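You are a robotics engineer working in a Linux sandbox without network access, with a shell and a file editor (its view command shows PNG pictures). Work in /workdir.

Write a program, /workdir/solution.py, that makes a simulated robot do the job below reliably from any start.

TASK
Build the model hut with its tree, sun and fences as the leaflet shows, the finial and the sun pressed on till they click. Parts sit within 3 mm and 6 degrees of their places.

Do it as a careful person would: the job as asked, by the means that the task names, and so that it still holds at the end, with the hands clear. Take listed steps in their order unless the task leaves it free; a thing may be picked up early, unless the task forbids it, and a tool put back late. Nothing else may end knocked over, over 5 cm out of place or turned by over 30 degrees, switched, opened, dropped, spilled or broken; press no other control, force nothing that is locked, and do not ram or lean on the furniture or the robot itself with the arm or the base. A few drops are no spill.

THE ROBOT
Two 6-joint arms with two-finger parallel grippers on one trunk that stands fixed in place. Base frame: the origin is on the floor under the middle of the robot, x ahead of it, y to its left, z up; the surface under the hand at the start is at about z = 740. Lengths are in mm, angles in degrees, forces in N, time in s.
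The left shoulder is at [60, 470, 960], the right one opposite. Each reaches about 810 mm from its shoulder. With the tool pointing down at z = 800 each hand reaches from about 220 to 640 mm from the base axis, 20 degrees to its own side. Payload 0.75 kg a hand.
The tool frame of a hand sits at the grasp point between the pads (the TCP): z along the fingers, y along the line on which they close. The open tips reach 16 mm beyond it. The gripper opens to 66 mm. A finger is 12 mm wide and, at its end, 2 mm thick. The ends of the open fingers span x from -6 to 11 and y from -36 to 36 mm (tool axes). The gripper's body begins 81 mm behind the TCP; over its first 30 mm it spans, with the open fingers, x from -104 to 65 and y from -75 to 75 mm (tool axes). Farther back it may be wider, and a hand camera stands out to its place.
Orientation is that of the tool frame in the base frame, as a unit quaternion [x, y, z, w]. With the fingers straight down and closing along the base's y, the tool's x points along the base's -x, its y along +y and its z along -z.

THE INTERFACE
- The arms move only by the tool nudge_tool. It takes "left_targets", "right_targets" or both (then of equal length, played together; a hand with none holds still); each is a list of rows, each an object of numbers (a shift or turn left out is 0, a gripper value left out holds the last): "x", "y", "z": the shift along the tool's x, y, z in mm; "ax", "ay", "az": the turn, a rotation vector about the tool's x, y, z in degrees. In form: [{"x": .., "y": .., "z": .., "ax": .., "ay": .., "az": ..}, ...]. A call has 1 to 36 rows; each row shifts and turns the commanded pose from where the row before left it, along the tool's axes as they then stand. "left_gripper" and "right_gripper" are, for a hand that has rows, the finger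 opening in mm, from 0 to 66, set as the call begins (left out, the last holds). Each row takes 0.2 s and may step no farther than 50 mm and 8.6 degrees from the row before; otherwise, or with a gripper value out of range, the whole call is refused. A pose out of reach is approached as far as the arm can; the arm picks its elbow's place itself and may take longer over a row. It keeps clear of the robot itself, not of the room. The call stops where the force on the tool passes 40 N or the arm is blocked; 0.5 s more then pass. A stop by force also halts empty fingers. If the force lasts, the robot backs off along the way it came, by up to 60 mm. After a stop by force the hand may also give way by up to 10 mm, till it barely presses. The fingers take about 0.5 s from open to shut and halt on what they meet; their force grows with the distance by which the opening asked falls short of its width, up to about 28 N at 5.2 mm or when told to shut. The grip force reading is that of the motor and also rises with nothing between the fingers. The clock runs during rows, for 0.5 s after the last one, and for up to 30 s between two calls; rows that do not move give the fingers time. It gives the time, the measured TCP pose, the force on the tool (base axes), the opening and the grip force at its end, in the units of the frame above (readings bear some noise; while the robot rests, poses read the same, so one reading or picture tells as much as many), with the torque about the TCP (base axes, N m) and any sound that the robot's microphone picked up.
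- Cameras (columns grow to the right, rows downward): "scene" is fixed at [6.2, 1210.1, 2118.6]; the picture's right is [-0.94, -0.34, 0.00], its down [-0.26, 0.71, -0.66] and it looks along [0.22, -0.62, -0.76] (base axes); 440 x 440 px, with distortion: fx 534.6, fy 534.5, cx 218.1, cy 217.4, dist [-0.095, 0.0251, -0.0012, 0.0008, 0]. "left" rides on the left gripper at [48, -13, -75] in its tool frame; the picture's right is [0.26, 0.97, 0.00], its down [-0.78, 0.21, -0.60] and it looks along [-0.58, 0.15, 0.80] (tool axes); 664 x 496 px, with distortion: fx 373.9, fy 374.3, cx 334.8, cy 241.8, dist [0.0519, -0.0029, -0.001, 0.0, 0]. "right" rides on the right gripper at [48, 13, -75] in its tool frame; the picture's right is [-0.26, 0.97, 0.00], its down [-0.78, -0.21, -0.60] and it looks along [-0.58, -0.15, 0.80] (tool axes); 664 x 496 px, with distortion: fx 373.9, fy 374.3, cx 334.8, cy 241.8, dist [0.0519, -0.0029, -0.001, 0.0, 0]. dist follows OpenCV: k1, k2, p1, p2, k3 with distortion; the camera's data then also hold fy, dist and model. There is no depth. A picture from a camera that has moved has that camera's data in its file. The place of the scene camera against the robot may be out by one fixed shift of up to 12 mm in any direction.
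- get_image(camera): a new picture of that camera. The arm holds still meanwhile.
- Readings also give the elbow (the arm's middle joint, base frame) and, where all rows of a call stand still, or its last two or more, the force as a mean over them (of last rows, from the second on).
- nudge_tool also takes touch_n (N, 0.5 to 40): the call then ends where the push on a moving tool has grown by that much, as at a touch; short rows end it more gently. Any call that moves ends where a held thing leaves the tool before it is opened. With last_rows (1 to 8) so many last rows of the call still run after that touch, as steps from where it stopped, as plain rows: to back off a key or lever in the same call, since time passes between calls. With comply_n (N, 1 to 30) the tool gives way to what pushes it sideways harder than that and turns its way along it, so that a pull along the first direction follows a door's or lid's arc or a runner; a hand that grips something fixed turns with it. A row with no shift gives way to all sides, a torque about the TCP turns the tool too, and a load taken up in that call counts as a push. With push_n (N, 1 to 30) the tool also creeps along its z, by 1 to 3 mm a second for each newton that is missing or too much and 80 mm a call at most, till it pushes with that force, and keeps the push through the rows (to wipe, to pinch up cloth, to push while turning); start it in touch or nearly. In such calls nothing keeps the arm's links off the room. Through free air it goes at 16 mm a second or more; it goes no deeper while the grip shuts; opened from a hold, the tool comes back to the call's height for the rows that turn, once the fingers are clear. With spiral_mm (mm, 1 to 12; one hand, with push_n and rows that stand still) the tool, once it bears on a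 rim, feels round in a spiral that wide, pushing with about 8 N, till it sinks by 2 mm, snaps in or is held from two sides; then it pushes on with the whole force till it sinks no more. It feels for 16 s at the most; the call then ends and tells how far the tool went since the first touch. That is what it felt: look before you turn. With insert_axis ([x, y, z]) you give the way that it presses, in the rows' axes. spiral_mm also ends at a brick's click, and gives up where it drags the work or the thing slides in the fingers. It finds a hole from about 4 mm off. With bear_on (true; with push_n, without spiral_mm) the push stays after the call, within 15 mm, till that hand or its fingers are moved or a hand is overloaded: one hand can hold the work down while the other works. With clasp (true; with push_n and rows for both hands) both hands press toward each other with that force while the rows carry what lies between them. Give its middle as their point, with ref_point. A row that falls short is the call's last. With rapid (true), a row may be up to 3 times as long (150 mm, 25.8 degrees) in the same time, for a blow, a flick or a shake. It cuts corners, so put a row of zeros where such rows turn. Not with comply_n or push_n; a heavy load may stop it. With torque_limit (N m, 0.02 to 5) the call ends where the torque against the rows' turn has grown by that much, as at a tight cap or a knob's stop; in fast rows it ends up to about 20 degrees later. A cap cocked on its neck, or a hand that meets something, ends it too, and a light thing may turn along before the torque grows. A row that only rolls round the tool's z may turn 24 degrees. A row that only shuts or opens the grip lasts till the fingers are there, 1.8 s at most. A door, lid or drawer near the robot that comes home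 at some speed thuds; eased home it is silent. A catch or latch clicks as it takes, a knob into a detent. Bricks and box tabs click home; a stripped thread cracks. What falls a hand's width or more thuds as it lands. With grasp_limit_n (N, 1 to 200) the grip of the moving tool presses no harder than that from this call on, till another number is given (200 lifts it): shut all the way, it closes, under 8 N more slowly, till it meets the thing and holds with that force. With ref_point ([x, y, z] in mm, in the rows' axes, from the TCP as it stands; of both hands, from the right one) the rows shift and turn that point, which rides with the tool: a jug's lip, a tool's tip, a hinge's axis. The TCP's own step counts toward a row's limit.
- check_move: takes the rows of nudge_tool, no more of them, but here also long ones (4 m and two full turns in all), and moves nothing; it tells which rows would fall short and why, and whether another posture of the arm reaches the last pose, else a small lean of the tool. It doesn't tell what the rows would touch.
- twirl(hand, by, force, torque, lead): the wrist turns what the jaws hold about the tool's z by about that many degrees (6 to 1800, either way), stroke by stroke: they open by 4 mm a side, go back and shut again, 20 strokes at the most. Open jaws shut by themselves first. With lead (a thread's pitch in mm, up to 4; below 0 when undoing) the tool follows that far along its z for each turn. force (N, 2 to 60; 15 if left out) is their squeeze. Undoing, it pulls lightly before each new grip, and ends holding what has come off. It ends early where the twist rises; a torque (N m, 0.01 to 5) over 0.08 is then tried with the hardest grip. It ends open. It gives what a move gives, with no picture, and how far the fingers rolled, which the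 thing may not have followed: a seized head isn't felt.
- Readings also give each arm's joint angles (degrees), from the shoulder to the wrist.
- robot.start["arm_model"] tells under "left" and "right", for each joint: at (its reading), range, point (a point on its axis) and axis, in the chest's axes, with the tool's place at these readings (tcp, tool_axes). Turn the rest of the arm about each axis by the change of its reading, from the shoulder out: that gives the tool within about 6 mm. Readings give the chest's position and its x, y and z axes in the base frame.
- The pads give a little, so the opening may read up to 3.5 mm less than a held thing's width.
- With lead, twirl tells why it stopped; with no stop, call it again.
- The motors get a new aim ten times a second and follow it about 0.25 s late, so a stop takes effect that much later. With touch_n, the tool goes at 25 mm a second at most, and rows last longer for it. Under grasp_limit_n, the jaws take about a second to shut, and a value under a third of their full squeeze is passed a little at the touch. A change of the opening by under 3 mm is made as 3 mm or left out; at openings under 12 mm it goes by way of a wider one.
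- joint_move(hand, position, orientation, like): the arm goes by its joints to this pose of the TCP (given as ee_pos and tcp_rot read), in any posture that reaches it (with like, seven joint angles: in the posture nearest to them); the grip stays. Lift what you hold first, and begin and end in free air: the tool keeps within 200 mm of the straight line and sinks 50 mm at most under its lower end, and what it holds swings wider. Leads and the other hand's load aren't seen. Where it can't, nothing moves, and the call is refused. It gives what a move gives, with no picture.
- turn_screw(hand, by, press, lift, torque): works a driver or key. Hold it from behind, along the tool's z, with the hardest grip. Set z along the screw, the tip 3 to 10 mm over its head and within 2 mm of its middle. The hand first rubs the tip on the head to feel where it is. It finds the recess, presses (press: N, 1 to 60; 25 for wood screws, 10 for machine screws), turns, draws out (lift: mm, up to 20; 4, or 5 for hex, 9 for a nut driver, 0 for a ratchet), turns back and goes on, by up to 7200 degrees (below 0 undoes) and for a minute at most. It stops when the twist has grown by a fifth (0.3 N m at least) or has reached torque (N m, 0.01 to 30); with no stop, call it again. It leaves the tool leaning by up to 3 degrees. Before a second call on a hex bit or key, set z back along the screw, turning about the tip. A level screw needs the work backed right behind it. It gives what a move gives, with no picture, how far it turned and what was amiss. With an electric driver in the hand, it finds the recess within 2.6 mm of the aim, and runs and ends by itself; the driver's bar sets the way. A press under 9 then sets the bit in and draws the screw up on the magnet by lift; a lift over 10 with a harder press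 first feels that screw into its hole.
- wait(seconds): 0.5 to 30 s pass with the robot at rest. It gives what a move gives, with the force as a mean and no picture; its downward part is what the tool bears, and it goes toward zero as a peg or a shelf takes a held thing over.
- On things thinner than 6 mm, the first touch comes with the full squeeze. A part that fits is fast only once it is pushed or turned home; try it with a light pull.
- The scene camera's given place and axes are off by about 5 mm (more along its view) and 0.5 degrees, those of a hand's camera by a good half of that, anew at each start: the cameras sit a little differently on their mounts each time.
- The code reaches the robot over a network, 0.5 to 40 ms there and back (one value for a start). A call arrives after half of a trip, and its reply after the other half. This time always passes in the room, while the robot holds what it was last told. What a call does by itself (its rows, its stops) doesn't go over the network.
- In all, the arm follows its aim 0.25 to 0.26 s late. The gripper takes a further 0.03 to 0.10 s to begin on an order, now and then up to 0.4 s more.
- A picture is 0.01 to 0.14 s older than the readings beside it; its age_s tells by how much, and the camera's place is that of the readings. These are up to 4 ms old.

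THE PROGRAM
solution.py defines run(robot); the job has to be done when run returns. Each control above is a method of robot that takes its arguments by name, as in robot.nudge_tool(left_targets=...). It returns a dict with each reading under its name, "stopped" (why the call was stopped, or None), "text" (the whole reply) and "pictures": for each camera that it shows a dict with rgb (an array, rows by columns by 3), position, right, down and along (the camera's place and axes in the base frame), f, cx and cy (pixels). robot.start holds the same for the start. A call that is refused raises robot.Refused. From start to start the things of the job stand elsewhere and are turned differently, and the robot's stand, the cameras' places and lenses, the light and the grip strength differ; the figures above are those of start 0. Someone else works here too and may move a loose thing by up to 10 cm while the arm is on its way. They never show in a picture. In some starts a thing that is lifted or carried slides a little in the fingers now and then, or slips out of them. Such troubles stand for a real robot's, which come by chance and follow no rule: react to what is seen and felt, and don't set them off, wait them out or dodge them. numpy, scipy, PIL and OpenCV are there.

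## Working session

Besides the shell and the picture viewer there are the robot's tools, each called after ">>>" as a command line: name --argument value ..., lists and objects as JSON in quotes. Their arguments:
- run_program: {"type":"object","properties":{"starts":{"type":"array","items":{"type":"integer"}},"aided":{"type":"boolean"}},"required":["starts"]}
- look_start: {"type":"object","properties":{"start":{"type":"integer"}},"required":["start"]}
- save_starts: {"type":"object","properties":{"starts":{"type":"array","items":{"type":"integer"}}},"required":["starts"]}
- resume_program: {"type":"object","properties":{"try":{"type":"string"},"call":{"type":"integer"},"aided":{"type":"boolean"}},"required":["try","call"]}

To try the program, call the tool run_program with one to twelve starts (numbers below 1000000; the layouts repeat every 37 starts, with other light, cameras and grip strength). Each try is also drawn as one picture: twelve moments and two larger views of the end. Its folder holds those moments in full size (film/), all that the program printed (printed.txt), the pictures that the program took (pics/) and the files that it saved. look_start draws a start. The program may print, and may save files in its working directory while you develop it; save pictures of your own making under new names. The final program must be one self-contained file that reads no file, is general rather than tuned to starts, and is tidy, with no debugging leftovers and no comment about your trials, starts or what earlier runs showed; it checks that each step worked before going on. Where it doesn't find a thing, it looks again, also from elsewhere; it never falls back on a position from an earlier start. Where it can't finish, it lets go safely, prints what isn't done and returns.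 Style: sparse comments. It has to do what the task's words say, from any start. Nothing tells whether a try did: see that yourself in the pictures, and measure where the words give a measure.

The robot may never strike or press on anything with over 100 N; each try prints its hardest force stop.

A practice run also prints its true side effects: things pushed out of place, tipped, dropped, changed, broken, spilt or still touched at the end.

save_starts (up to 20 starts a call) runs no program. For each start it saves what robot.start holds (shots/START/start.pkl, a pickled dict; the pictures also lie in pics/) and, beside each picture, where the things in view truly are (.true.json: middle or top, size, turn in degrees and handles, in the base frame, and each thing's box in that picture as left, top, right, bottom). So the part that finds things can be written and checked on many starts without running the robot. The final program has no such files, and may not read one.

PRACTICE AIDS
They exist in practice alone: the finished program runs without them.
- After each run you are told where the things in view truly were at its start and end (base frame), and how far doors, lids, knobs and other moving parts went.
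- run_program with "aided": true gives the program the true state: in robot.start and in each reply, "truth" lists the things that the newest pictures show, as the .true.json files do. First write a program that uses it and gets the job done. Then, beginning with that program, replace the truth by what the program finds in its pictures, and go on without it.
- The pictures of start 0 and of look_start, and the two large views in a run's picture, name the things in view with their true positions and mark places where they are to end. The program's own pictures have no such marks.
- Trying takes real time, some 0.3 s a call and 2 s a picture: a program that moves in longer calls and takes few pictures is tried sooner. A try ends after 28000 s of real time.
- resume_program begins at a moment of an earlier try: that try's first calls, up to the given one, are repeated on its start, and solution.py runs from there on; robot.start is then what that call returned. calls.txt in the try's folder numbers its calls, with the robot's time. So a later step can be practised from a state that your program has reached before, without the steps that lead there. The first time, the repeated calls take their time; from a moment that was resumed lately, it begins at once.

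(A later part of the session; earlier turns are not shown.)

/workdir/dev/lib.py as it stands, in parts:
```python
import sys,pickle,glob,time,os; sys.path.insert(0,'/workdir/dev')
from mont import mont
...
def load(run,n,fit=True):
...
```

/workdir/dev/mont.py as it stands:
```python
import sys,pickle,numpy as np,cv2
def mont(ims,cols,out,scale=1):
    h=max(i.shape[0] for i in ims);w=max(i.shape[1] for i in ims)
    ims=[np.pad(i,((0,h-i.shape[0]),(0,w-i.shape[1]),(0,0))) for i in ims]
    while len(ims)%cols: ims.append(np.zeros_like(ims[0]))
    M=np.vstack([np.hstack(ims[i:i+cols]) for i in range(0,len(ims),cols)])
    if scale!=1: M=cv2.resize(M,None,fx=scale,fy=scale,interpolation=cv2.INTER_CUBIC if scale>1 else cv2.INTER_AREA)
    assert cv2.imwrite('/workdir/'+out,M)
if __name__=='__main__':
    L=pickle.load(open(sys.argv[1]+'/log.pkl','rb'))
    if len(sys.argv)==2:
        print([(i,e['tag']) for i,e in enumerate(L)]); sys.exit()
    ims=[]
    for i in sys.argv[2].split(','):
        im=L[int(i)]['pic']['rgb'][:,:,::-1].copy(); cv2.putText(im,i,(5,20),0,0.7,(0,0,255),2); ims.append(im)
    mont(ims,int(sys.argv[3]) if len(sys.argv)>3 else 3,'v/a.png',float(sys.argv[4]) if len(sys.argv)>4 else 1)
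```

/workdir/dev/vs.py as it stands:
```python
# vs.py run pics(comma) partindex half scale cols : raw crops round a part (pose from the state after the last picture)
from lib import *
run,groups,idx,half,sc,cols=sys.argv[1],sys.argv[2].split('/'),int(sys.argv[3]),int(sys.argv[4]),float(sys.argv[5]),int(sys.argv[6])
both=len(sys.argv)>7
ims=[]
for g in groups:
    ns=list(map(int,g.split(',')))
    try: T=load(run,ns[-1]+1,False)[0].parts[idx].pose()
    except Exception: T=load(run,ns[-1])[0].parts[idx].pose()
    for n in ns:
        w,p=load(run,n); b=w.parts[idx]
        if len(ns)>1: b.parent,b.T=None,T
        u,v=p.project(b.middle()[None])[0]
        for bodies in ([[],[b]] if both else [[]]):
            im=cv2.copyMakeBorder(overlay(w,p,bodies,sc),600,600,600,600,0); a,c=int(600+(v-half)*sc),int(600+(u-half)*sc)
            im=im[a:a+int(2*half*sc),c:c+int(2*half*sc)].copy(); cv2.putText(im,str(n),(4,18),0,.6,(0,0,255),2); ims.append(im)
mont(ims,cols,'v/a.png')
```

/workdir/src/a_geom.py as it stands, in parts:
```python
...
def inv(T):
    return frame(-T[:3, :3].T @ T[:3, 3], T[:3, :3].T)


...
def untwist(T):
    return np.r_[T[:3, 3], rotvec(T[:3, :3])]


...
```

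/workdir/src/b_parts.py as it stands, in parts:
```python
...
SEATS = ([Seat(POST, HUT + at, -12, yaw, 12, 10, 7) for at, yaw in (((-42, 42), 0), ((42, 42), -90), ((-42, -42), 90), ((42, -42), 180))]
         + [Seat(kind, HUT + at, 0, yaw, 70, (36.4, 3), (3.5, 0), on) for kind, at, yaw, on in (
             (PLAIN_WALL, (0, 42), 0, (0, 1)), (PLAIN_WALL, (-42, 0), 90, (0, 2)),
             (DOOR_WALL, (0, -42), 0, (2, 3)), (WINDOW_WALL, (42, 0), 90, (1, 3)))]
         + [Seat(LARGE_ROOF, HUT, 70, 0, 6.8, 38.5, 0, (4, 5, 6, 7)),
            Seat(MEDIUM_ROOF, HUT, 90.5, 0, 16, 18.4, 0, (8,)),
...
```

View /workdir/v/a.png

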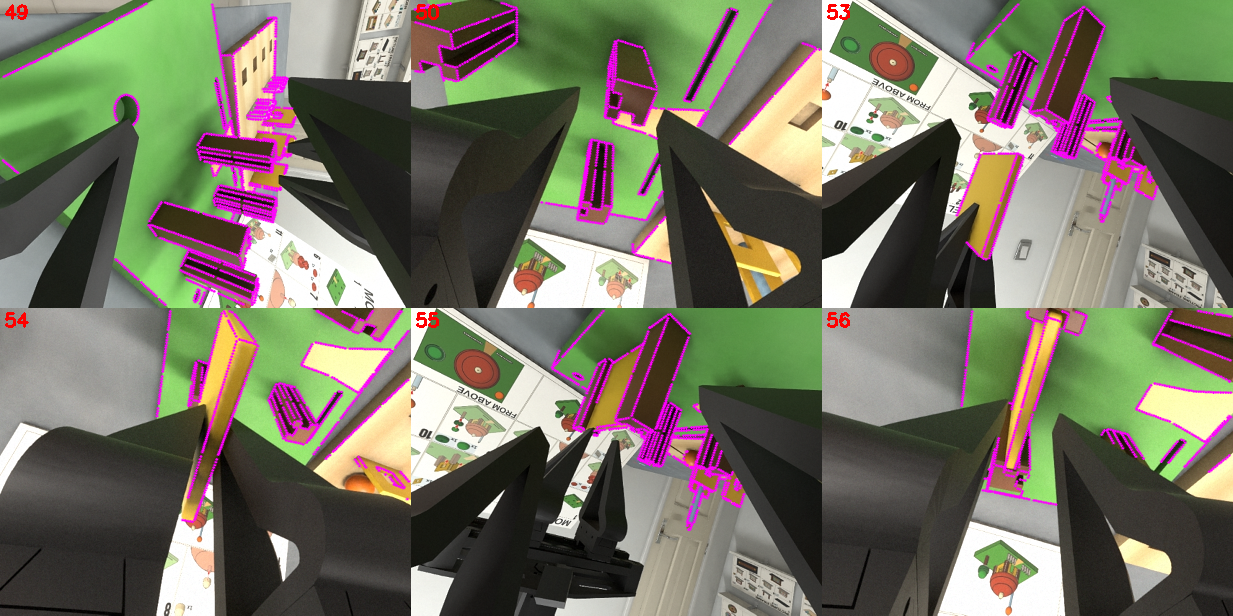

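```bash
cd /workdir; cat dev/lib.py | head -40; cat > /tmp/a.py <<'EOF'
import sys; sys.path.insert(0,'/workdir/dev')
from lib import *
run='026_start18'
w=load(run,57,False)[0]
for n in list(range(31,58))+[60,62,90,104,110,118]:
    try: f=pickle.load(open(f'/workdir/runs/{run}/dbg/%03d.fit'%n,'rb'))
    except Exception: continue
    out=[]
    for k in (0,1):
        p=w.filled[SEATS[k]]; T=inv(f[0]@SEATS[k].T)@f[w.bodies.index(p)]
        out.append(untwist(T))
    print(n,*out)
EOF
python /tmp/a.py; awk '$1>=99 && $1<=180' runs/026_start18/log.txt | grep ' pic [0-9]* [lr] ' | cut -c11-150
```

```text
import sys,pickle,glob,time,os; sys.path.insert(0,'/workdir/dev')
from mont import mont
for f in sorted(glob.glob('/workdir/src/[a-s]_*.py')): exec(compile(open(f).read(),f,'exec'))
np.set_printoptions(precision=2,suppress=True,linewidth=200)
class Fake:
    def __init__(s,start): s.start=start
def overlay(w,pic,bodies=None,scale=1,crop=None):
    im=cv2.resize(pic.rgb[:,:,::-1],None,fx=scale,fy=scale,interpolation=cv2.INTER_CUBIC)
    for b in (w.known() if bodies is None else bodies):
        for u,v in (w.marks(pic,b,w.screens(pic,w.known())).uv+.5)*scale-.5: cv2.circle(im,(int(round(u*4)),int(round(v*4))),3,(255,0,255),-1,cv2.LINE_AA,2)
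    return im if crop is None else im[crop[1]*scale:crop[3]*scale,crop[0]*scale:crop[2]*scale]
def names(sup): return ' '.join('%s:%.2f'%(b.kind.name,v) for b,v in sup.items())
def pose_str(T): return '%s yaw %.1f tilt %.1f'%(T[:3,3].round(1),heading(T[:3,0]),angle(T[:3,2],UP))
_z=open('/workdir/src/z_debug.py').read()
exec(_z[_z.index('def dump'):_z.index('class Counting')])
def load(run,n,fit=True):
    d=pickle.load(open(f'/workdir/runs/{run}/dbg/{n:03d}.pkl','rb'))
    if d['data']['rgb'].ndim<3: d['data']['rgb']=cv2.imdecode(d['data']['rgb'],1)
    st={**d['state']['arms'][0]['reply'],'pictures':{'left':d['data'],'right':d['data']}}
    w=World(Fake(st)); undump(w,d['state']); w.cov=w.cov.astype(float); arm=w.arms[d['side']=='right']; p=Picture(arm,d['data'])
    f=f'/workdir/runs/{run}/dbg/{n:03d}.fit'
    if fit and os.path.exists(f):
        F=pickle.load(open(f,'rb'))
        for b,T in zip(w.bodies,F): b.parent,b.T=None,T
        p.pose=lambda: F[-2]
    return w,p
31 [-0.03  0.08 -0.03 -0.07  0.03  0.07] [301.43 -15.02  -6.     0.    -0.   -97.56]
32 [-0.03  0.08 -0.03 -0.07  0.03  0.07] [301.43 -15.02  -6.     0.    -0.   -97.56]
33 [-0.03  0.08 -0.02 -0.08  0.03  0.07] [302.03 -14.89  -6.06   0.06  -0.03 -97.08]
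34 [-0.03  0.08 -0.02 -0.08  0.03  0.07] [300.81 -15.38  36.44  -0.86  -0.13 -96.12]
35 [-0.12  0.02 -0.01  0.   -0.08  0.08] [-1.86 -4.77 35.47 -7.5   6.48 -0.57]
36 [-0.12  0.02 -0.01  0.   -0.08  0.08] [-1.86 -4.77 35.47 -7.5   6.48 -0.57]
37 [-0.17  0.02 -0.06  0.08 -0.12  0.3 ] [ 0.13 -0.32 -0.01  0.12 -0.09 -0.05]
38 [-0.17  0.02 -0.06  0.08 -0.12  0.3 ] [ 0.13 -0.32 -0.01  0.12 -0.09 -0.05]
39 [-0.16  0.02 -0.06  0.08 -0.13  0.3 ] [ 0.13 -0.32 -0.01  0.12 -0.09 -0.05]
40 [-0.16  0.02 -0.06  0.08 -0.13  0.3 ] [ 0.13 -0.32 -0.01  0.12 -0.09 -0.05]
41 [-2.4   1.13  0.07  0.11 -0.86 -1.29] [ 0.11 -0.35 -0.01  0.13 -0.09 -0.05]
42 [-2.4   1.13  0.07  0.11 -0.86 -1.29] [ 0.11 -0.35 -0.01  0.13 -0.09 -0.05]
43 [-2.84  1.33  0.13  0.33 -0.72 -1.61] [ 0.11 -0.36 -0.01  0.13 -0.09 -0.05]
44 [-2.84  1.33  0.13  0.33 -0.72 -1.61] [ 0.11 -0.36 -0.01  0.13 -0.09 -0.05]
45 [-2.84  1.33  0.13  0.33 -0.72 -1.62] [ 0.11 -0.36 -0.01  0.13 -0.09 -0.05]
46 [-2.84  1.33  0.13  0.33 -0.72 -1.62] [ 0.11 -0.36 -0.01  0.13 -0.09 -0.05]
47 [-2.84  1.34  0.14  0.33 -0.72 -1.62] [-0.15 -0.33  0.04  0.18 -0.05  0.36]
48 [-2.84  1.34  0.14  0.33 -0.72 -1.62] [-0.15 -0.33  0.04  0.18 -0.05  0.36]
49 [-2.85  1.34  0.13  0.33 -0.72 -1.63] [-0.23 -0.34  0.09  0.24 -0.12  0.31]
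50 [-2.85  1.34  0.13  0.33 -0.72 -1.63] [-0.23 -0.34  0.09  0.24 -0.12  0.31]
51 [-2.85  1.34  0.13  0.33 -0.72 -1.63] [-0.24 -0.34  0.09  0.24 -0.12  0.31]
52 [-2.85  1.34  0.13  0.33 -0.72 -1.62] [-0.23 -0.34  0.09  0.24 -0.12  0.31]
53 [-3.41 -0.27 -0.52  0.52 -0.84 -0.9 ] [-0.22 -0.42  0.05  0.18  0.12 -0.06]
54 [-3.41 -0.27 -0.52  0.52 -0.84 -0.9 ] [-0.22 -0.42  0.05  0.18  0.12 -0.06]
55 [-3.45 -0.53 -0.55  0.43 -0.78 -0.64] [-0.12 -0.44  0.06  0.04  0.21 -0.44]
56 [-3.45 -0.53 -0.55  0.43 -0.78 -0.64] [-0.12 -0.44  0.06  0.04  0.21 -0.44]
57 [-3.45 -0.53 -0.55  0.43 -0.78 -0.64] [-0.12 -0.44  0.06  0.04  0.21 -0.44]
60 [-3.45 -0.54 -0.53  0.44 -0.77 -0.65] [-0.09 -0.43  0.08 -0.17  0.02 -0.09]
62 [-3.45 -0.55 -0.52  0.44 -0.77 -0.66] [ 0.02 -0.3   0.11 -0.2   0.05 -0.12]
90 [-3.46 -0.57 -0.48  0.45 -0.77 -0.67] [ 0.4  -0.31  0.28 -0.21 -0.11  0.08]
104 [-1.    0.28 -0.27 -0.53  0.35 -1.25] [ 0.4  -0.08  0.52 -0.2  -0.31  0.39]
110 [-0.9   0.65  0.15  0.47  0.29  0.27] [ 0.75 -0.08  0.47 -0.21 -0.05 -0.1 ]
118 [-0.85  0.83  0.18  0.44  0.32 -1.39] [ 0.99 -0.62  0.28 -0.21 -0.27 -0.73]
   pic 31 r law:99 tra:100 pos:94
   pic 32 l law:100 tra:100 pos:93
   pic 33 l law:98 tra:100 tra:89 pos:89
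   pic 34 l law:100 tra:100 pos:94
   pic 35 r law:99 tra:97 tra:100 pos:95 pos:95
   pic 36 l law:99 pos:93 pos:98
   pic 37 r law:100 tra:99 pos:99 pos:95
   pic 38 l law:94 pos:98 pos:95
   pic 39 l tra:100 pos:83
   pic 40 l tra:96 pos:94
   pic 41 r law:100 tra:100 pos:89 pos:99
   pic 42 l law:100 tra:96 pos:68 pos:85
   pic 41 r law:96 tra:100 pos:87 pos:56
   pic 42 l law:97 tra:100 pos:90 pos:25
   pic 43 r law:99 tra:100 pos:94 pos:62
   pic 44 l law:97 tra:87 pos:89 pos:14
   pic 45 l tra:99 pos:81
   pic 46 l tra:100 pos:90
   pic 47 r law:98 tra:100 pos:93 pos:95 pos:96
   pic 48 l law:100 tra:100 pos:92 pos:98 pos:87
   pic 49 r law:97 tra:100 pos:98 pos:91 pos:97
   pic 50 l law:95 tra:100 pos:89 pos:99 pos:90
```

```bash
cd /workdir; cat dev/ex.py; python dev/vs.py 026_start7 18,19,20/178,179,180/217,218,219/256,257,258 11 45 2.2 6 >/dev/null
```

```text
from lib import *
import re
def cases(runs,names):
    out=[]
    for run in runs:
        last=[]
        for l in open(f'/workdir/runs/{run}/log.txt'):
            m=re.search(r'   pic (\d+)',l)
            if m: last.append(int(m.group(1)))
            m=re.search(r'EXAMINE (.*?) (True|False) \[(.*?)\]',l)
            if m and m.group(1) in names:
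                ns=[n for n in sorted(set(last))[-3:] if n>prev] if out and out[-1][0]==run else sorted(set(last))[-3:]
                out.append((run,ns,m.group(1),np.array(m.group(3).split(),float)))
            if m: prev=last[-1]
    return out
def pictures(run,ns,name):
    try: w,_=load(run,ns[-1]+1,False)
    except Exception: w,_=load(run,ns[-1],False)
    pics=[]
    for n in ns:
        d=pickle.load(open(f'/workdir/runs/{run}/dbg/{n:03d}.pkl','rb')); d['data']['rgb']=cv2.imdecode(d['data']['rgb'],1)
        pics.append(Picture(w.arms[d['side']=='right'],d['data']))
    part=[b for b in w.parts if b.kind.name==name][0]; part.sure=False
    for a in w.arms: a.held=None
    return w,pics,part
def crop(w,p,part,at,half=50,sc=1.6,bodies=()):
    u,v=p.project(at[None])[0]; im=cv2.copyMakeBorder(overlay(w,p,bodies,sc),600,600,600,600,0); a,c=int(600+(v-half)*sc),int(600+(u-half)*sc)
    return im[a:a+int(2*half*sc),c:c+int(2*half*sc)].copy()
if __name__=='__main__':
    ims=[]
    for k,(run,ns,name,place) in enumerate(cases(sys.argv[2].split(','),sys.argv[1].split(','))):
        w,pics,part=pictures(run,ns,name)
        dk=[Patch(w,p,part,place).spotted for p in pics]
        r=identify(w,pics,part,place)
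        print(k,run,ns,name,r,part.middle().round(1) if r else '','tilt %.0f'%angle(part.pose()[:3,2],UP) if r else '',np.round(dk,2),flush=True)
        row=[crop(w,p,part,part.middle() if r else place,bodies=[part] if r else []) for p in pics]; row+=[row[0]*0]*(3-len(row)); cv2.putText(row[0],str(k),(4,18),0,.6,(0,0,255),2); ims+=row
    mont(ims,9,'v/a.png')
```

```bash
cd /workdir; wc -l src/*; cat src/a_geom.py src/c_arm.py src/e_plan.py
```

```text
   235 src/a_geom.py
   131 src/b_parts.py
   262 src/c_arm.py
   454 src/d_vision.py
   163 src/d_weigh.py
   206 src/e_plan.py
   157 src/e_site.py
   173 src/f_look.py
   145 src/g_hand.py
   183 src/h_mate.py
    98 src/i_job.py
     0 src/t_all.py
    27 src/t_exp.py
    41 src/t_ins.py
    32 src/t_insp.py
    23 src/t_micro.py
     2 src/t_res.py
    33 src/t_survey.py
   124 src/z_debug.py
  2489 total
"""Builds the model hut. Lengths in mm, angles in degrees, poses as 4 x 4 matrices."""
import contextlib
import itertools
import math

import cv2
import numpy as np
from scipy.spatial import ConvexHull, cKDTree

DEG = math.pi / 180
EYE = np.eye(4)
UP = np.array([0.0, 0.0, 1.0])
DOWN = np.diag([-1.0, 1.0, -1.0])
TABLE = 740.0


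class Trouble(Exception):
    pass


# ---------------------------------------------------------------- geometry

def rot(v):
    return cv2.Rodrigues(np.asarray(v, float) * DEG)[0]


def rotvec(R):
    return cv2.Rodrigues(np.ascontiguousarray(R))[0].ravel() / DEG


def rx(a):
    return rot((a, 0, 0))


def ry(a):
    return rot((0, a, 0))


def rz(a):
    return rot((0, 0, a))


def frame(p=(0, 0, 0), R=None):
    T = EYE.copy()
    T[:3, 3] = p
    if R is not None:
        T[:3, :3] = R
    return T


def turn(R):
    return frame(R=R)


def inv(T):
    return frame(-T[:3, :3].T @ T[:3, 3], T[:3, :3].T)


def twist(v):
    return frame(v[:3], rot(v[3:]))


def untwist(T):
    return np.r_[T[:3, 3], rotvec(T[:3, :3])]


def carry(T, P):
    return np.asarray(P, float) @ T[:3, :3].T + T[:3, 3]


def raised(T, dz):
    return frame((0, 0, dz)) @ T


def blend(A, B, w):
    return A @ twist(w * untwist(inv(A) @ B))


def adjoint(T):
    x, y, z = T[:3, 3] * DEG
    A = np.zeros((6, 6))
    A[:3, :3] = A[3:, 3:] = T[:3, :3]
    A[:3, 3:] = np.array([[0, -z, y], [z, 0, -x], [-y, x, 0]]) @ T[:3, :3]
    return A


def norm(v):
    return np.linalg.norm(v, axis=-1)


def unit(v):
    return v / (np.linalg.norm(v, axis=-1, keepdims=True) + 1e-12)


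def angle(a, b):
    return math.acos(np.clip(unit(a) @ unit(b), -1, 1)) / DEG


def heading(v):
    return math.atan2(v[1], v[0]) / DEG


def wrap(a):
    return (a + 180) % 360 - 180


def swing(a, b):
    """The shortest rotation that takes direction a to direction b."""
    axis = np.cross(a, b)
    if norm(axis) < 1e-6:
        axis = np.cross(a, (0.6, 0.8, 0.01))
    return rot(unit(axis) * angle(a, b))


def rect(w, h, x=0, y=0):
    return np.array([[-w, -h], [w, -h], [w, h], [-w, h]]) / 2 + (x, y)


def span(x0, x1, y0, y1):
    return rect(x1 - x0, y1 - y0, (x0 + x1) / 2, (y0 + y1) / 2)


def circle(r, x=0, y=0, n=40):
    a = np.arange(n) * 2 * np.pi / n
    return np.c_[np.cos(a), np.sin(a)] * r + (x, y)


def level(poly, z):
    return np.c_[poly, np.full(len(poly), z)]


SMOOTH, CREASE, RIM = 0, 1, 2


class Shape:
    """Edges to look for in pictures, and convex blocks that hide and obstruct."""

    def __init__(self, colour, bevel=0.0):
        self.colour, self.bevel = colour, bevel
        self.edges = np.zeros((0, 14))
        self.blocks, self.corners = [], []
        self.cloud = np.zeros((0, 4))

    def add(self, A, B, N1, N2, kind, painted=True, T=EYE):
        n = len(A)
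        N1, N2 = (np.broadcast_to(N, (n, 3)) @ T[:3, :3].T for N in (N1, N2))
        A, B = carry(T, A), carry(T, B)
        cuts = np.ceil(norm(B - A) / 40).astype(int)
        i = np.repeat(np.arange(n), cuts)
        k = np.arange(len(i)) - np.repeat(np.cumsum(cuts) - cuts, cuts)
        step = (B - A)[i] / cuts[i, None]
        start = A[i] + k[:, None] * step
        rows = np.c_[start, start + step, N1[i], N2[i], np.broadcast_to(kind, n)[i], np.full(len(i), painted)]
        self.edges = np.vstack([self.edges, rows])
        return self

    def block(self, P):
        planes = np.unique(ConvexHull(P).equations.round(4), axis=0)
        middle = (P.min(0) + P.max(0)) / 2
        self.blocks.append((planes, middle, norm(P - middle).max()))
        self.corners.append(np.unique(P.round(2), axis=0))
        self.points = np.vstack(self.corners)
        self.middle = (self.points.min(0) + self.points.max(0)) / 2
        self.radius = norm(self.points - self.middle).max()
        grid = np.stack(np.meshgrid(*[np.linspace(a, b, int((b - a) / 14) + 2) for a, b in zip(P.min(0), P.max(0))]), -1).reshape(-1, 3)
        inside = (grid @ planes[:, :3].T + planes[:, 3]).max(1) < 0.1
        self.cloud = np.vstack([self.cloud, level(np.vstack([self.corners[-1], grid[inside]]), 0)])
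        return self

    def outline(self, poly, z, up=1, hole=False, painted=True, T=EYE):
        A = level(poly, z)
        B = np.roll(A, -1, 0)
        side = unit(np.cross(B - A, -UP if hole else UP))
        return self.add(A, B, up * UP, side, RIM if hole else CREASE, painted, T)

    def prism(self, poly, z0, z1, bottom=True, top=True, solid=True, T=EYE):
        if top:
            self.outline(poly, z1, T=T)
        if bottom:
            self.outline(poly, z0, -1, T=T)
        A, B = level(poly, z1), level(poly, z0)
        side = unit(np.cross(np.roll(A, -1, 0) - A, UP))
        before = np.roll(side, 1, 0)
        convex = np.cross(before, side)[:, 2] > 0
        self.add(A[convex], B[convex], before[convex], side[convex], CREASE, T=T)
        return self.block(carry(T, np.r_[A, B])) if solid else self

    def plate(self, outlines, pieces, thickness=6):
        """An upright plate; openings run clockwise, and the convex pieces make up its bulk."""
        upright = turn(rx(90))
        for poly in outlines:
            self.prism(np.array(poly, float), -thickness / 2, thickness / 2, solid=False, T=upright)
        for poly in pieces:
            self.block(carry(upright, np.r_[level(poly, -thickness / 2), level(poly, thickness / 2)]))
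        return self

    def lathe(self, profile, sharp=(), painted=True):
        profile = np.array(profile, float)
        n = 96 if profile[:, 0].max() > 40 else 48
        ring = circle(1, n=n)
        between = unit(ring + np.roll(ring, -1, 0))
        V = np.array([level(ring * r, z) for r, z in profile])
        slope = unit(np.diff(profile, axis=0))
        N = np.array([level(between * dz, -dr) for dr, dz in slope])
        for k in range(len(slope)):
            if abs(slope[k, 1]) > 1e-6:
                self.add(V[k], V[k + 1], N[k], np.roll(N[k], 1, 0), SMOOTH, painted)
            if k:
                self.add(V[k], np.roll(V[k], -1, 0), N[k], N[k - 1], CREASE if k in sharp else SMOOTH, painted)
        return self.block(V[:, ::n // 24].reshape(-1, 3))

    def hides(self, eye, P):
        out = np.zeros(len(P), bool)
        length = norm(P - eye)
        D = (P - eye) / length[:, None]
        for planes, middle, radius in self.blocks:
            t = D @ (middle - eye)
            i = np.flatnonzero(((middle - eye) @ (middle - eye) - t * t < radius ** 2) & (t - radius < length))
            if len(i):
                rate = D[i] @ planes[:, :3].T
                t = -(planes[:, :3] @ eye + planes[:, 3] + 0.3) / np.where(np.abs(rate) < 1e-9, 1e-9, rate)
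                enter, leave = np.where(rate < 0, t, -1e9).max(1), np.where(rate >= 0, t, 1e9).min(1)
                out[i] |= (enter < leave) & (enter < length[i] - 1) & (leave > 0)
        return out

    def distance(self, balls, within=40):
        """Least gap between the shape and balls given as rows of x, y, z, radius."""
        least = within
        for planes, middle, radius in self.blocks:
            near = balls[norm(balls[:, :3] - middle) - balls[:, 3] < radius + least]
            if len(near):
                least = min(least, ((near[:, :3] @ planes[:, :3].T + planes[:, 3]).max(1) - near[:, 3]).min())
        return least


# ---------------------------------------------------------------- arms

LINKS = [((0, 0, 0), 2), ((0, 0, 0), 1), ((59.55, 0, 300), 1), ((0, 0, 300), 2), ((0, 0, 0), 1), ((0, 0, 0), 2)]
HAND_LENGTH = 199.75
JOINT_LOW = np.array([-150, -60, 18, -165, 12, -171])
JOINT_HIGH = np.array([150, 67, 165, 165, 121, 171])
STRETCH = 594
# Friction lets a joint rest anywhere in a band round its command.
BAND = np.array([0.33, 2.0, 0.85, 0.28, 0.45, 0.33])
BAND_MIDDLE = np.array([0, 0.5, 0, 0, 0.15, 0])
STIFFNESS = np.array([150, 265, 227, 78, 37, 10]) * DEG
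OFFSET, SAG, BASE, TIP, DRIFT, MOUNT = (slice(*s) for s in ((0, 6), (6, 10), (10, 16), (16, 22), (22, 28), (28, 34)))
ARM_SIGMA = np.r_[[2.5] * 6, 0.1, 0.2, 0.8, 0.8, [6] * 3, [0.5] * 3, [0.4] * 3, [0.2] * 3,
                  [0.3] * 3, [0.1] * 3, [2.6] * 3, [0.35] * 3]
FINGER_TIP = 16.41


def chain(shoulder, q):
    T, out = frame(shoulder), []
    for (offset, axis), a in zip(LINKS, q):
        c, s = math.cos(a * DEG), math.sin(a * DEG)
        T = T @ frame(offset, ((c, -s, 0), (s, c, 0), (0, 0, 1)) if axis == 2 else ((c, 0, s), (0, 1, 0), (-s, 0, c)))
        out.append(T)
    return out + [T @ frame((0, 0, HAND_LENGTH))]


def solve(shoulder, T):
    x, y, z = T[:3, 3] - HAND_LENGTH * T[:3, 2] - shoulder
    r = math.hypot(x, y)
    bend = math.acos(min(1, max(-1, (r * r + z * z - 305.85 ** 2 - 300 ** 2) / (2 * 305.85 * 300))))
    lean = math.atan2(r, z) - math.atan2(300 * math.sin(bend), 305.85 + 300 * math.cos(bend))
    waist = math.atan2(y, x)
    c, s, cp, sp = math.cos(waist), math.sin(waist), math.cos(lean + bend), math.sin(lean + bend)
    W = np.array([[c * cp, s * cp, -sp], [-s, c, 0], [c * sp, s * sp, cp]]) @ T[:3, :3]
    wrist = math.atan2(W[1, 2], W[0, 2]), math.acos(min(1, max(-1, W[2, 2]))), math.atan2(W[2, 1], -W[2, 0])
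    return np.array([waist, lean, bend, *wrist]) / DEG + (0, -11.227, 11.227, 0, 0, 0)


def joint_twists(links):
    axes = np.array([T[:3, axis] for T, (_, axis) in zip(links, LINKS)])
    return np.c_[np.cross([T[:3, 3] for T in links[:6]], axes) * DEG, axes].T


def weight_torques(links):
    masses = [(1.0, links[2][:3, 3], 1), (0.8, links[3][:3, 3], 2), (0.6, carry(links[6], (0, 0, -110)), 4)]
    J = joint_twists(links) / DEG
    return np.array([sum(-0.01 * m * (J[2, j] + np.cross(J[3:, j], p * DEG)[2]) for m, p, last in masses if j <= last)
                     for j in range(1, 5)])


def finger_section(depth):
    """Extent in x and y of a finger, measured from its pad, this far behind its tip."""
    knuckle = np.interp(depth, (42, 56, 72, 82), (0, 8, 5, 0))
    return (max(-1.35 - 0.359 * depth, -27), min(8.33 + 0.207 * depth + knuckle, 28), min(2.69 + 0.415 * depth, 24))


def finger_shape(side):
    shape = Shape('black')

    def at(x, y, depth):
        return np.array([[x, side * y, FINGER_TIP - depth]])

    lines = [(at(9.16, 4.35, 4), at(15.78, 17.63, 36), (0.5, 0.5 * side, 0.7)),
             (at(6.8, 0, 0), at(0.15, 0, 0), (0, -0.7 * side, 0.7)),
             (at(-2.79, 0.4, 4), at(-22.89, 5.94, 60), (-0.7, -0.7 * side, 0))]
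    facing = np.array([9, 0, -9])
    for A, B, outward in lines:
        shape.add(A, B, outward + facing, outward - facing, SMOOTH)
    for depths in ((-0.6, 42), (42, 56, 75)):
        corners = []
        for d in depths:
            x0, x1, thick = finger_section(d)
            corners += [at(x, y, d) for x in (x0 - 0.8, x1 + 0.8) for y in (0.1 * d - 0.2, thick + 0.8)]
        shape.block(np.vstack(corners))
    return shape


def finger_balls():
    balls = []
    for d in (1, 4, 8, 13, 19, 26, 34, 43, 53, 64, 76, 88):
        x0, x1, thick = finger_section(d)
        r = min(thick / 2, 5)
        for x in np.linspace(x0 + r, x1 - r, 3 if d < 30 else 5):
            balls += [(x, y, FINGER_TIP - d, r) for y in ((r,) if d < 10 else (r + 0.05 * d, thick - r))]
    return np.array(balls)


PALM = (Shape('black').block(np.vstack([level(rect(56, 160), z) for z in (-62, -200)]))
        .block(np.vstack([level(rect(46, 50, 52), z) for z in (-60, -105)])))
FINGERS = {side: finger_shape(side) for side in (-1, 1)}
FINGER_BALLS = finger_balls()
BODY_BALLS = np.array([(x, y, z, 12) for x in (-13, 13) for y in np.linspace(-65, 65, 10) for z in (-92, -110)]
                      + [(54, y, -84, 15) for y in (-13, 13)] + [(34, 0, -94, 14), (-45, 0, -122, 20)]
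                      + [(-82, y, z, 24) for y in (-10, 10) for z in (-112, -130)]
                      + [(0, 0, z, 38) for z in (-135, -165, -200)], float) + (0, 0, 0, 4)


def hand_balls(gap):
    finger = FINGER_BALLS + (0, gap / 2, 0, 0)
    return np.vstack([finger, finger * (1, -1, 1, 1), BODY_BALLS])


def moved(T, balls):
    return np.c_[carry(T, balls[:, :3]), balls[:, 3]]


class Arm:
    """One arm: its readings, its command, and the model that turns readings into the true pose."""

    def __init__(self, side, robot, at):
        self.side, self.robot, self.at = side, robot, at
        self.sign = 1 if side == 'left' else -1
        self.shoulder = np.array([60.0, 470 * self.sign, 960])
        self.par = np.zeros(len(ARM_SIGMA))
        self.note(robot.start)
        self.command, self.adrift = self.reading, False
        self.mount = inv(self.reading) @ camera_pose(robot.start['pictures'][side])
        self.band_middle, self.band_side = BAND_MIDDLE.copy(), np.zeros(6)
        self.seen_from, self.held, self.held_width, self.opening, self.other = self.q, None, 0, 66, None
        self.balance, self.taken_from = np.ones(3, np.float32), None

    def note(self, reply):
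        x, y, z, w = unit(np.array(reply[self.side + '_tcp_rot'], float))
        self.reading = frame(reply[self.side + '_ee_pos'],
                             rot(unit(np.array([x, y, z])) * 2 * math.atan2(math.hypot(x, y, z), w) / DEG))
        self.q = solve(self.shoulder, self.reading)
        self.gap = reply[self.side + '_finger_gap']
        self.reply = reply

    def base(self):
        return frame(self.shoulder) @ twist(self.par[BASE]) @ frame(-self.shoulder)

    def error(self, q):
        load = weight_torques(chain(self.shoulder, q))
        return self.par[OFFSET] + np.r_[0, self.par[SAG] * load, 0], load

    def pose(self, q=None):
        q = self.q if q is None else q
        return self.base() @ chain(self.shoulder, q + self.error(q)[0])[6] @ twist(self.par[TIP] + self.par[DRIFT])

    def jacobian(self, size, q=None):
        q = self.q if q is None else q
        error, load = self.error(q)
        links = chain(self.shoulder, q + error)
        J = np.zeros((6, len(self.par)))
        J[:, OFFSET] = adjoint(self.base()) @ joint_twists(links)
        J[:, SAG] = J[:, 1:5] * load
        J[:, BASE] = adjoint(frame(self.shoulder))
        J[:, TIP] = J[:, DRIFT] = adjoint(self.base() @ links[6])
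        full = np.zeros((6, size))
        full[:, self.at] = J
        return full

    def eye(self):
        return self.mount @ twist(self.par[MOUNT])

    def joints(self, T, exact=True):
        """Joint readings that put the tool truly at T, or None where it is out of reach."""
        T = inv(self.base()) @ T @ inv(twist(self.par[TIP] + self.par[DRIFT]))
        if norm(T[:3, 3] - HAND_LENGTH * T[:3, 2] - self.shoulder) > STRETCH + 7 * exact:
            return None
        true = solve(self.shoulder, T)
        q = true - self.par[OFFSET]
        if exact:
            q = true - self.error(q)[0]
        return q if (q > JOINT_LOW - 2 * exact).all() and (q < JOINT_HIGH + 2 * exact).all() else None

    def balls(self, q=None, gap=None):
        q = self.q if q is None else q
        links = chain(self.shoulder, q + self.par[OFFSET])
        forearm = np.linspace(links[2][:3, 3], links[3][:3, 3], 6)
        return np.vstack([moved(self.base() @ links[6], hand_balls(self.gap if gap is None else gap)), level(forearm, 45)])

    def laden_balls(self, q=None, gap=None):
        balls = self.balls(q, gap)
        return np.vstack([balls, moved(self.pose(q) @ self.held.T, self.held.shape.cloud)]) if self.held else balls

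    def shapes(self):
        T = self.pose()
        return [(FINGERS[side], T @ frame((0, side * self.gap / 2, 0))) for side in (-1, 1)] + [(PALM, T)]

    def send(self, poses, gap=None, rest=0, **options):
        rows, last = [], self.command
        for T in poses:
            step = untwist(inv(last) @ T)
            n = int(max(norm(step[:3]) / 49, norm(step[3:]) / 8.5)) + 1
            for A, B in itertools.pairwise([blend(last, T, k / n) for k in range(n + 1)]):
                rows.append(dict(zip(('x', 'y', 'z', 'ax', 'ay', 'az'), map(float, untwist(inv(A) @ B)))))
            last = T
        rows += [{'x': 0.0}] * rest
        if gap is not None:
            self.opening = options[self.side + '_gripper'] = float(np.clip(gap, 0, 66))
        for k in range(0, len(rows), 36):
            self.note(self.robot.nudge_tool(**{self.side + '_targets': rows[k:k + 36]}, **options))
            self.other.note(self.reply)
            if self.reply['stopped'] or 'out of reach' in self.reply['text']:
                self.command, self.band_side = self.reading, np.zeros(6)
                self.adrift = not self.reply['stopped']
                self.catch_up()
                return False
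        self.command = last
        return True

    def catch_up(self):
        """A row that falls short leaves the robot's own command unknown; this sets it to the pose that is read."""
        if self.adrift:
            reading, (position, orientation, joints) = self.reading, (self.reply[self.side + name] for name in ('_ee_pos', '_tcp_rot', '_joint angles'))
            with contextlib.suppress(self.robot.Refused):
                self.note(self.robot.joint_move(hand=self.side, position=position, orientation=orientation, like=joints))
                self.command, self.band_side, self.adrift = reading, np.zeros(6), False

    def lead_for(self, force):
        """How far the commands must lead the joints for the tool to push with this force."""
        links = chain(self.shoulder, self.q)
        return (adjoint(frame(-links[6][:3, 3])) @ joint_twists(links))[:3].T @ force / DEG / 1000 / STIFFNESS

    def follow(self, path, lead=None, **options):
        """Goes through joint positions, leading each joint across its friction band; lead is for moves in touch."""
        poses, q = [], self.q
        for target in path:
            self.band_side = np.clip(self.band_side + (target - q) / 0.06, -1, 1)
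            q = target
            aim = q - self.band_middle + self.band_side * BAND / 2 + (0 if lead is None else lead)
            aim[2] = max(aim[2], 16)
            poses.append(chain(self.shoulder, aim)[6])
        done = self.send(poses, **options)
        if done and lead is None:
            self.band_middle = np.clip(self.band_middle + 0.7 * (self.q - q), BAND_MIDDLE - 2, BAND_MIDDLE + 2)
        return done

    def trace(self, poses, **options):
        path = [self.joints(T) for T in poses]
        if path[-1] is None:
            raise Trouble('out of reach')
        return self.follow([q for q in path if q is not None], **options)

    def line(self, T, step=12, **options):
        A = self.pose()
        way = untwist(inv(A) @ T)
        n = int(max(norm(way[:3]) / step, norm(way[3:]) / 5)) + 1
        return self.trace([blend(A, T, k / n) for k in range(1, n + 1)], **options)

    def sweep(self, stations, **options):
        path, q = [], self.q
        for target in stations:
            way = untwist(inv(chain(self.shoulder, q)[6]) @ chain(self.shoulder, target)[6])
            pace = 28 if self.held else 36
            n = int(max(norm(way[:3]) / pace, norm(way[3:]) / 7, np.abs(target - q).max() / 7.5)) + 2
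            shares = np.cumsum(np.r_[0.5, np.ones(n - 1), 0.4])
            path += [q + (target - q) * w for w in shares / shares[-1]]
            q = target
        return self.follow(path, **options)

    def grip(self, gap, rest=3):
        return self.send([], gap, rest)


def camera_pose(picture):
    U, _, V = np.linalg.svd(np.c_[picture['right'], picture['down'], picture['along']])
    return frame(picture['position'], U @ V)


# ---------------------------------------------------------------- planning

PAD = np.array([2.5, 0, 7.0])
LIFT = np.array([0, -1, 0, 0, 1.0, 0])
LIFTS = [(0, 0), (0, 6), (6, 0), (6, 6), (0, 13), (13, 0), (13, 13), (22, 22), (32, 32)]
WAYS_OUT = [UP] + [rz(bearing) @ ry(-steep)[:, 0] for steep in (50, 10) for bearing in range(0, 360, 45)]
ROBOT_STAND = Shape('black').block(np.vstack([level(rect(500, 1400, -50), z) for z in (0, 840)]))


def apart(balls, others):
    return (norm(balls[:, None, :3] - others[:, :3]) - balls[:, 3:] - others[:, 3]).min(initial=np.inf)


class Obstacles:
    """All that one arm has to keep clear of."""

    def __init__(self, world, arm, ignore=(), moved_to=None, floor=TABLE, alone=False):
        self.floor = floor
        things = [(b.shape, (moved_to or {}).get(b, b.pose())) for b in world.known() if b not in ignore]
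        things.append((ROBOT_STAND, EYE))
        if world.leaflet:
            things.append(world.leaflet)
        self.things = [(shape, inv(T)) for shape, T in things]
        self.spheres = np.array([(*carry(T, shape.middle), shape.radius) for shape, T in things])
        self.other = np.zeros((0, 4)) if alone else arm.other.balls()[::3] + (0, 0, 0, 25)

    def gap(self, balls, within=25):
        least = min(within, (balls[:, 2] - balls[:, 3]).min() - self.floor)
        low, high = (balls[:, :3] - balls[:, 3:]).min(0), (balls[:, :3] + balls[:, 3:]).max(0)

        def near(spheres):
            return norm(spheres[:, :3] - np.clip(spheres[:, :3], low, high)) - spheres[:, 3] < least

        for k in np.flatnonzero(near(self.spheres)):
            shape, back = self.things[k]
            least = shape.distance(moved(back, balls), least)
        return min(least, apart(balls, self.other[near(self.other)]))


def strain(arm, T):
    """How awkward a tool pose is for the arm; infinite where it is out of reach."""
    q = arm.joints(T, exact=False)
    if q is None:
        return np.inf
    room = np.minimum(q - JOINT_LOW, JOINT_HIGH - q)
    return (np.square(np.maximum(0, 1 - room / (20, 15, 30, 40, 22, 25))) @ (3, 3, 3, 2, 3, 3)
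            + (q[3] / 120) ** 2 + (q[5] / 300) ** 2)


def route(world, arm, goal, gap):
    """Joint stations that take the arm and its load to the goal, higher and higher until the way is free; None if it never is."""
    obstacles, rng = Obstacles(world, arm, [arm.held], floor=TABLE + 45), np.random.default_rng(0)

    def balls(q):
        return arm.laden_balls(q, gap)

    def room(q):
        return obstacles.gap(balls(q))

    def way_out(q):
        path = [q]
        while len(path) < 12 and room(path[-1]) < 22:
            steps = [(arm.joints(frame(10 * way) @ arm.pose(path[-1])), way[2]) for way in WAYS_OUT]
            q = max(((room(q) + rise, q) for q, rise in steps if q is not None), key=lambda s: s[0], default=(0, None))[1]
            if q is None or room(q) < room(path[-1]) - 0.3:
                break
            path.append(q)
        return path

    def link(start, end, detours):
        ends = [(balls(q)[:, :3], room(q)) for q in (start, end)]

        def free(q):
            B = balls(q)
            return obstacles.gap(B) >= min(22, *(least - 1.5 + 0.2 * norm(B[:, :3] - P).min() for P, least in ends))

        for k, (first, last) in enumerate(LIFTS + list(rng.choice((0, 4, 8, 14), (detours, 2)))):
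            detour = [(start + end) / 2 + 16 * LIFT + rng.normal(0, (12, 10, 20, 25, 15, 25))] * (k >= len(LIFTS))
            stations = [start + first * LIFT] * bool(first) + detour + [end + last * LIFT] * bool(last)
            stations = [np.clip(q, JOINT_LOW, JOINT_HIGH) for q in stations] + [end]
            if all(free(q) for a, b in itertools.pairwise([start] + stations)
                   for q in np.linspace(a, b, int(norm(balls(a) - balls(b)).max() / 14) + 3)[1:]):
                return stations
        return None

    if apart(balls(goal), obstacles.other) < 0:
        return None
    direct = link(arm.q, goal, 0)
    if direct:
        return direct
    out, back = way_out(arm.q), way_out(goal)[::-1]
    between = link(out[-1], back[0], 60)
    return between and out[1:] + between + back[1:]


def viewpoint(world, arm, target, distance, wish, ignore=(), reserved=()):
    """Joints that aim the camera at a point; wish gives the cost of each direction to look from."""
    gaze = unit(np.array([-0.52, 0.14 * arm.sign, 0.84]))
    shapes = [(b.shape, b.pose()) for b in world.known() if b not in ignore and b is not arm.held] + arm.other.shapes()
    shapes = [(shape, inv(T)) for shape, T in shapes if norm(carry(T, shape.middle) - target) < shape.radius + distance]
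    around = target + 10 * np.array([(0, 0, 0), (1, 0, 0), (-1, 0, 0), (0, 1, 0), (0, -1, 0)])
    options = []
    for steep, count in ((90, 1), (72, 6), (55, 12), (40, 12), (25, 18), (12, 18)):
        for bearing in np.arange(count) * 360 / count:
            way = rz(bearing) @ ry(-steep)[:, 0]
            cost, eye = wish(way), target + distance * way
            if cost > 20:
                continue
            cost += 4 * np.any([shape.hides(carry(back, eye), carry(back, around)) for shape, back in shapes] or [[0]], 0).mean()
            for roll in range(0, 360, 30):
                R = rot(way * roll) @ swing(gaze, -way)
                if R[2, 2] < -0.15:
                    T = frame(eye - R @ arm.mount[:3, 3], R)
                    options.append((cost + 0.5 * strain(arm, T) + norm(rotvec(arm.reading[:3, :3].T @ R)) / 300, T))
    obstacles = Obstacles(world, arm, [arm.held])
    obstacles.other = np.vstack([obstacles.other, *reserved])
    for cost, T in sorted(options, key=lambda o: o[0])[:200]:
        q = arm.joints(T) if cost < 50 else None
        if q is not None and obstacles.gap(arm.balls(q, 66)) > 22 and T[2, 3] > TABLE + 85:
            return q
    return None


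def backwards(T):
    """The way up that keeps the open fingers beside what lies between them."""
    return unit(UP - T[2, 1] * T[:3, 1])


class Grasp:
    """A tool pose in a part's frame, with the spins of the part that suit taking and placing it."""

    def __init__(self, tool, width, cost):
        self.tool, self.width, self.cost = tool, width, cost
        self.arm = self.goal = self.start = self.end = self.open_start = self.open_end = None


def grasps(kind, lying=False):
    """A part that lies flat leaves room for the fingertips alone."""
    for height, direction, width, *aside in kind.holds:
        for lean, short in itertools.product(range(-170, 181, 10), (0, 5, 9) if lying else (0,)):
            tool = frame((sum(aside), 0, height), rz(direction) @ ry(-lean) @ DOWN) @ frame(-PAD - (0, 0, short))
            yield Grasp(tool, width, (height - kind.holds[0][0]) / 30 + ((lean - 5) / (35 if lean > 0 else 22)) ** 2 * (abs(lean) < 70)
                        + 6 * (abs(lean) >= 70) + short / 2)


def clear_height(shape, pose, T):
    """How far the tool at T must go back to have its tips above the shape."""
    return max(15, carry(pose, shape.points)[:, 2].max() - carry(T, (2.5, 0, FINGER_TIP))[2] + 14)


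def hand_room(obstacles, arm, T, width, rise):
    """The best opening at T and on the way up from it, and what its lack of room costs."""
    ways = [arm.joints(frame(backwards(T) * h) @ T) for h in (0, 0.3 * rise, 0.65 * rise, rise)]
    best = (np.inf, None)
    if all(q is not None for q in ways):
        for spare in (16, 10, 6):
            opening, room = min(66, width + spare), 7
            for q in ways:
                room = obstacles.gap(arm.balls(q, opening) - (0, 0, -1.5, 0), room)
                if room < 1.2:
                    break
            else:
                best = min(best, (3 / room + 3 / spare, opening))
                if room > 3:
                    break
    return best


def plan_move(world, part, start, goal, depth=0):
    """The grasp that best takes a part from one pose to another, or None."""
    kind, options = part.kind, []
    for arm in world.arms:
        for grasp in grasps(kind, abs(start[2, 2]) < 0.6):
            ends = []
            for pose, rise in ((start, 45), (goal, depth + 20)):
                tools = [(pose @ spin @ grasp.tool, spin) for spin in kind.spins]
                costs = [(max(strain(arm, T), strain(arm, raised(T, rise))) + 6 * T[2, 1] ** 2, spin)
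                         for T, spin in tools if T[2, 2] < -0.42 and abs(T[2, 1]) < 0.75]
                ends.append(sorted((c for c in costs if c[0] < np.inf), key=lambda c: c[0]))
                if not ends[-1]:
                    break
            else:
                options.append((grasp.cost + ends[0][0][0] + ends[1][0][0], arm, grasp, ends))
    rooms = {arm: [Obstacles(world, arm, moved_to={part: T}, alone=True) for T in (start, goal)] for arm in world.arms}
    best = None
    for bound, arm, grasp, ends in sorted(options, key=lambda o: o[0]):
        if best and bound + 1.4 > best.cost:
            break
        chosen = []
        for obstacles, pose, spins in zip(rooms[arm], (start, goal), ends):
            choice = (np.inf,)
            for cost, spin in spins:
                if cost + 0.7 < choice[0]:
                    T = pose @ spin @ grasp.tool
                    tight, opening = hand_room(obstacles, arm, T, grasp.width, clear_height(part.shape, pose, T))
                    choice = min(choice, (cost + tight, spin, opening), key=lambda c: c[0])
            if choice[0] == np.inf:
                break
            chosen.append(choice)
        else:
            grasp.cost += chosen[0][0] + chosen[1][0]
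            grasp.goal = goal
            grasp.arm, (_, grasp.start, grasp.open_start), (_, grasp.end, grasp.open_end) = arm, *chosen
            if best is None or grasp.cost < best.cost:
                best = grasp
    return best
```

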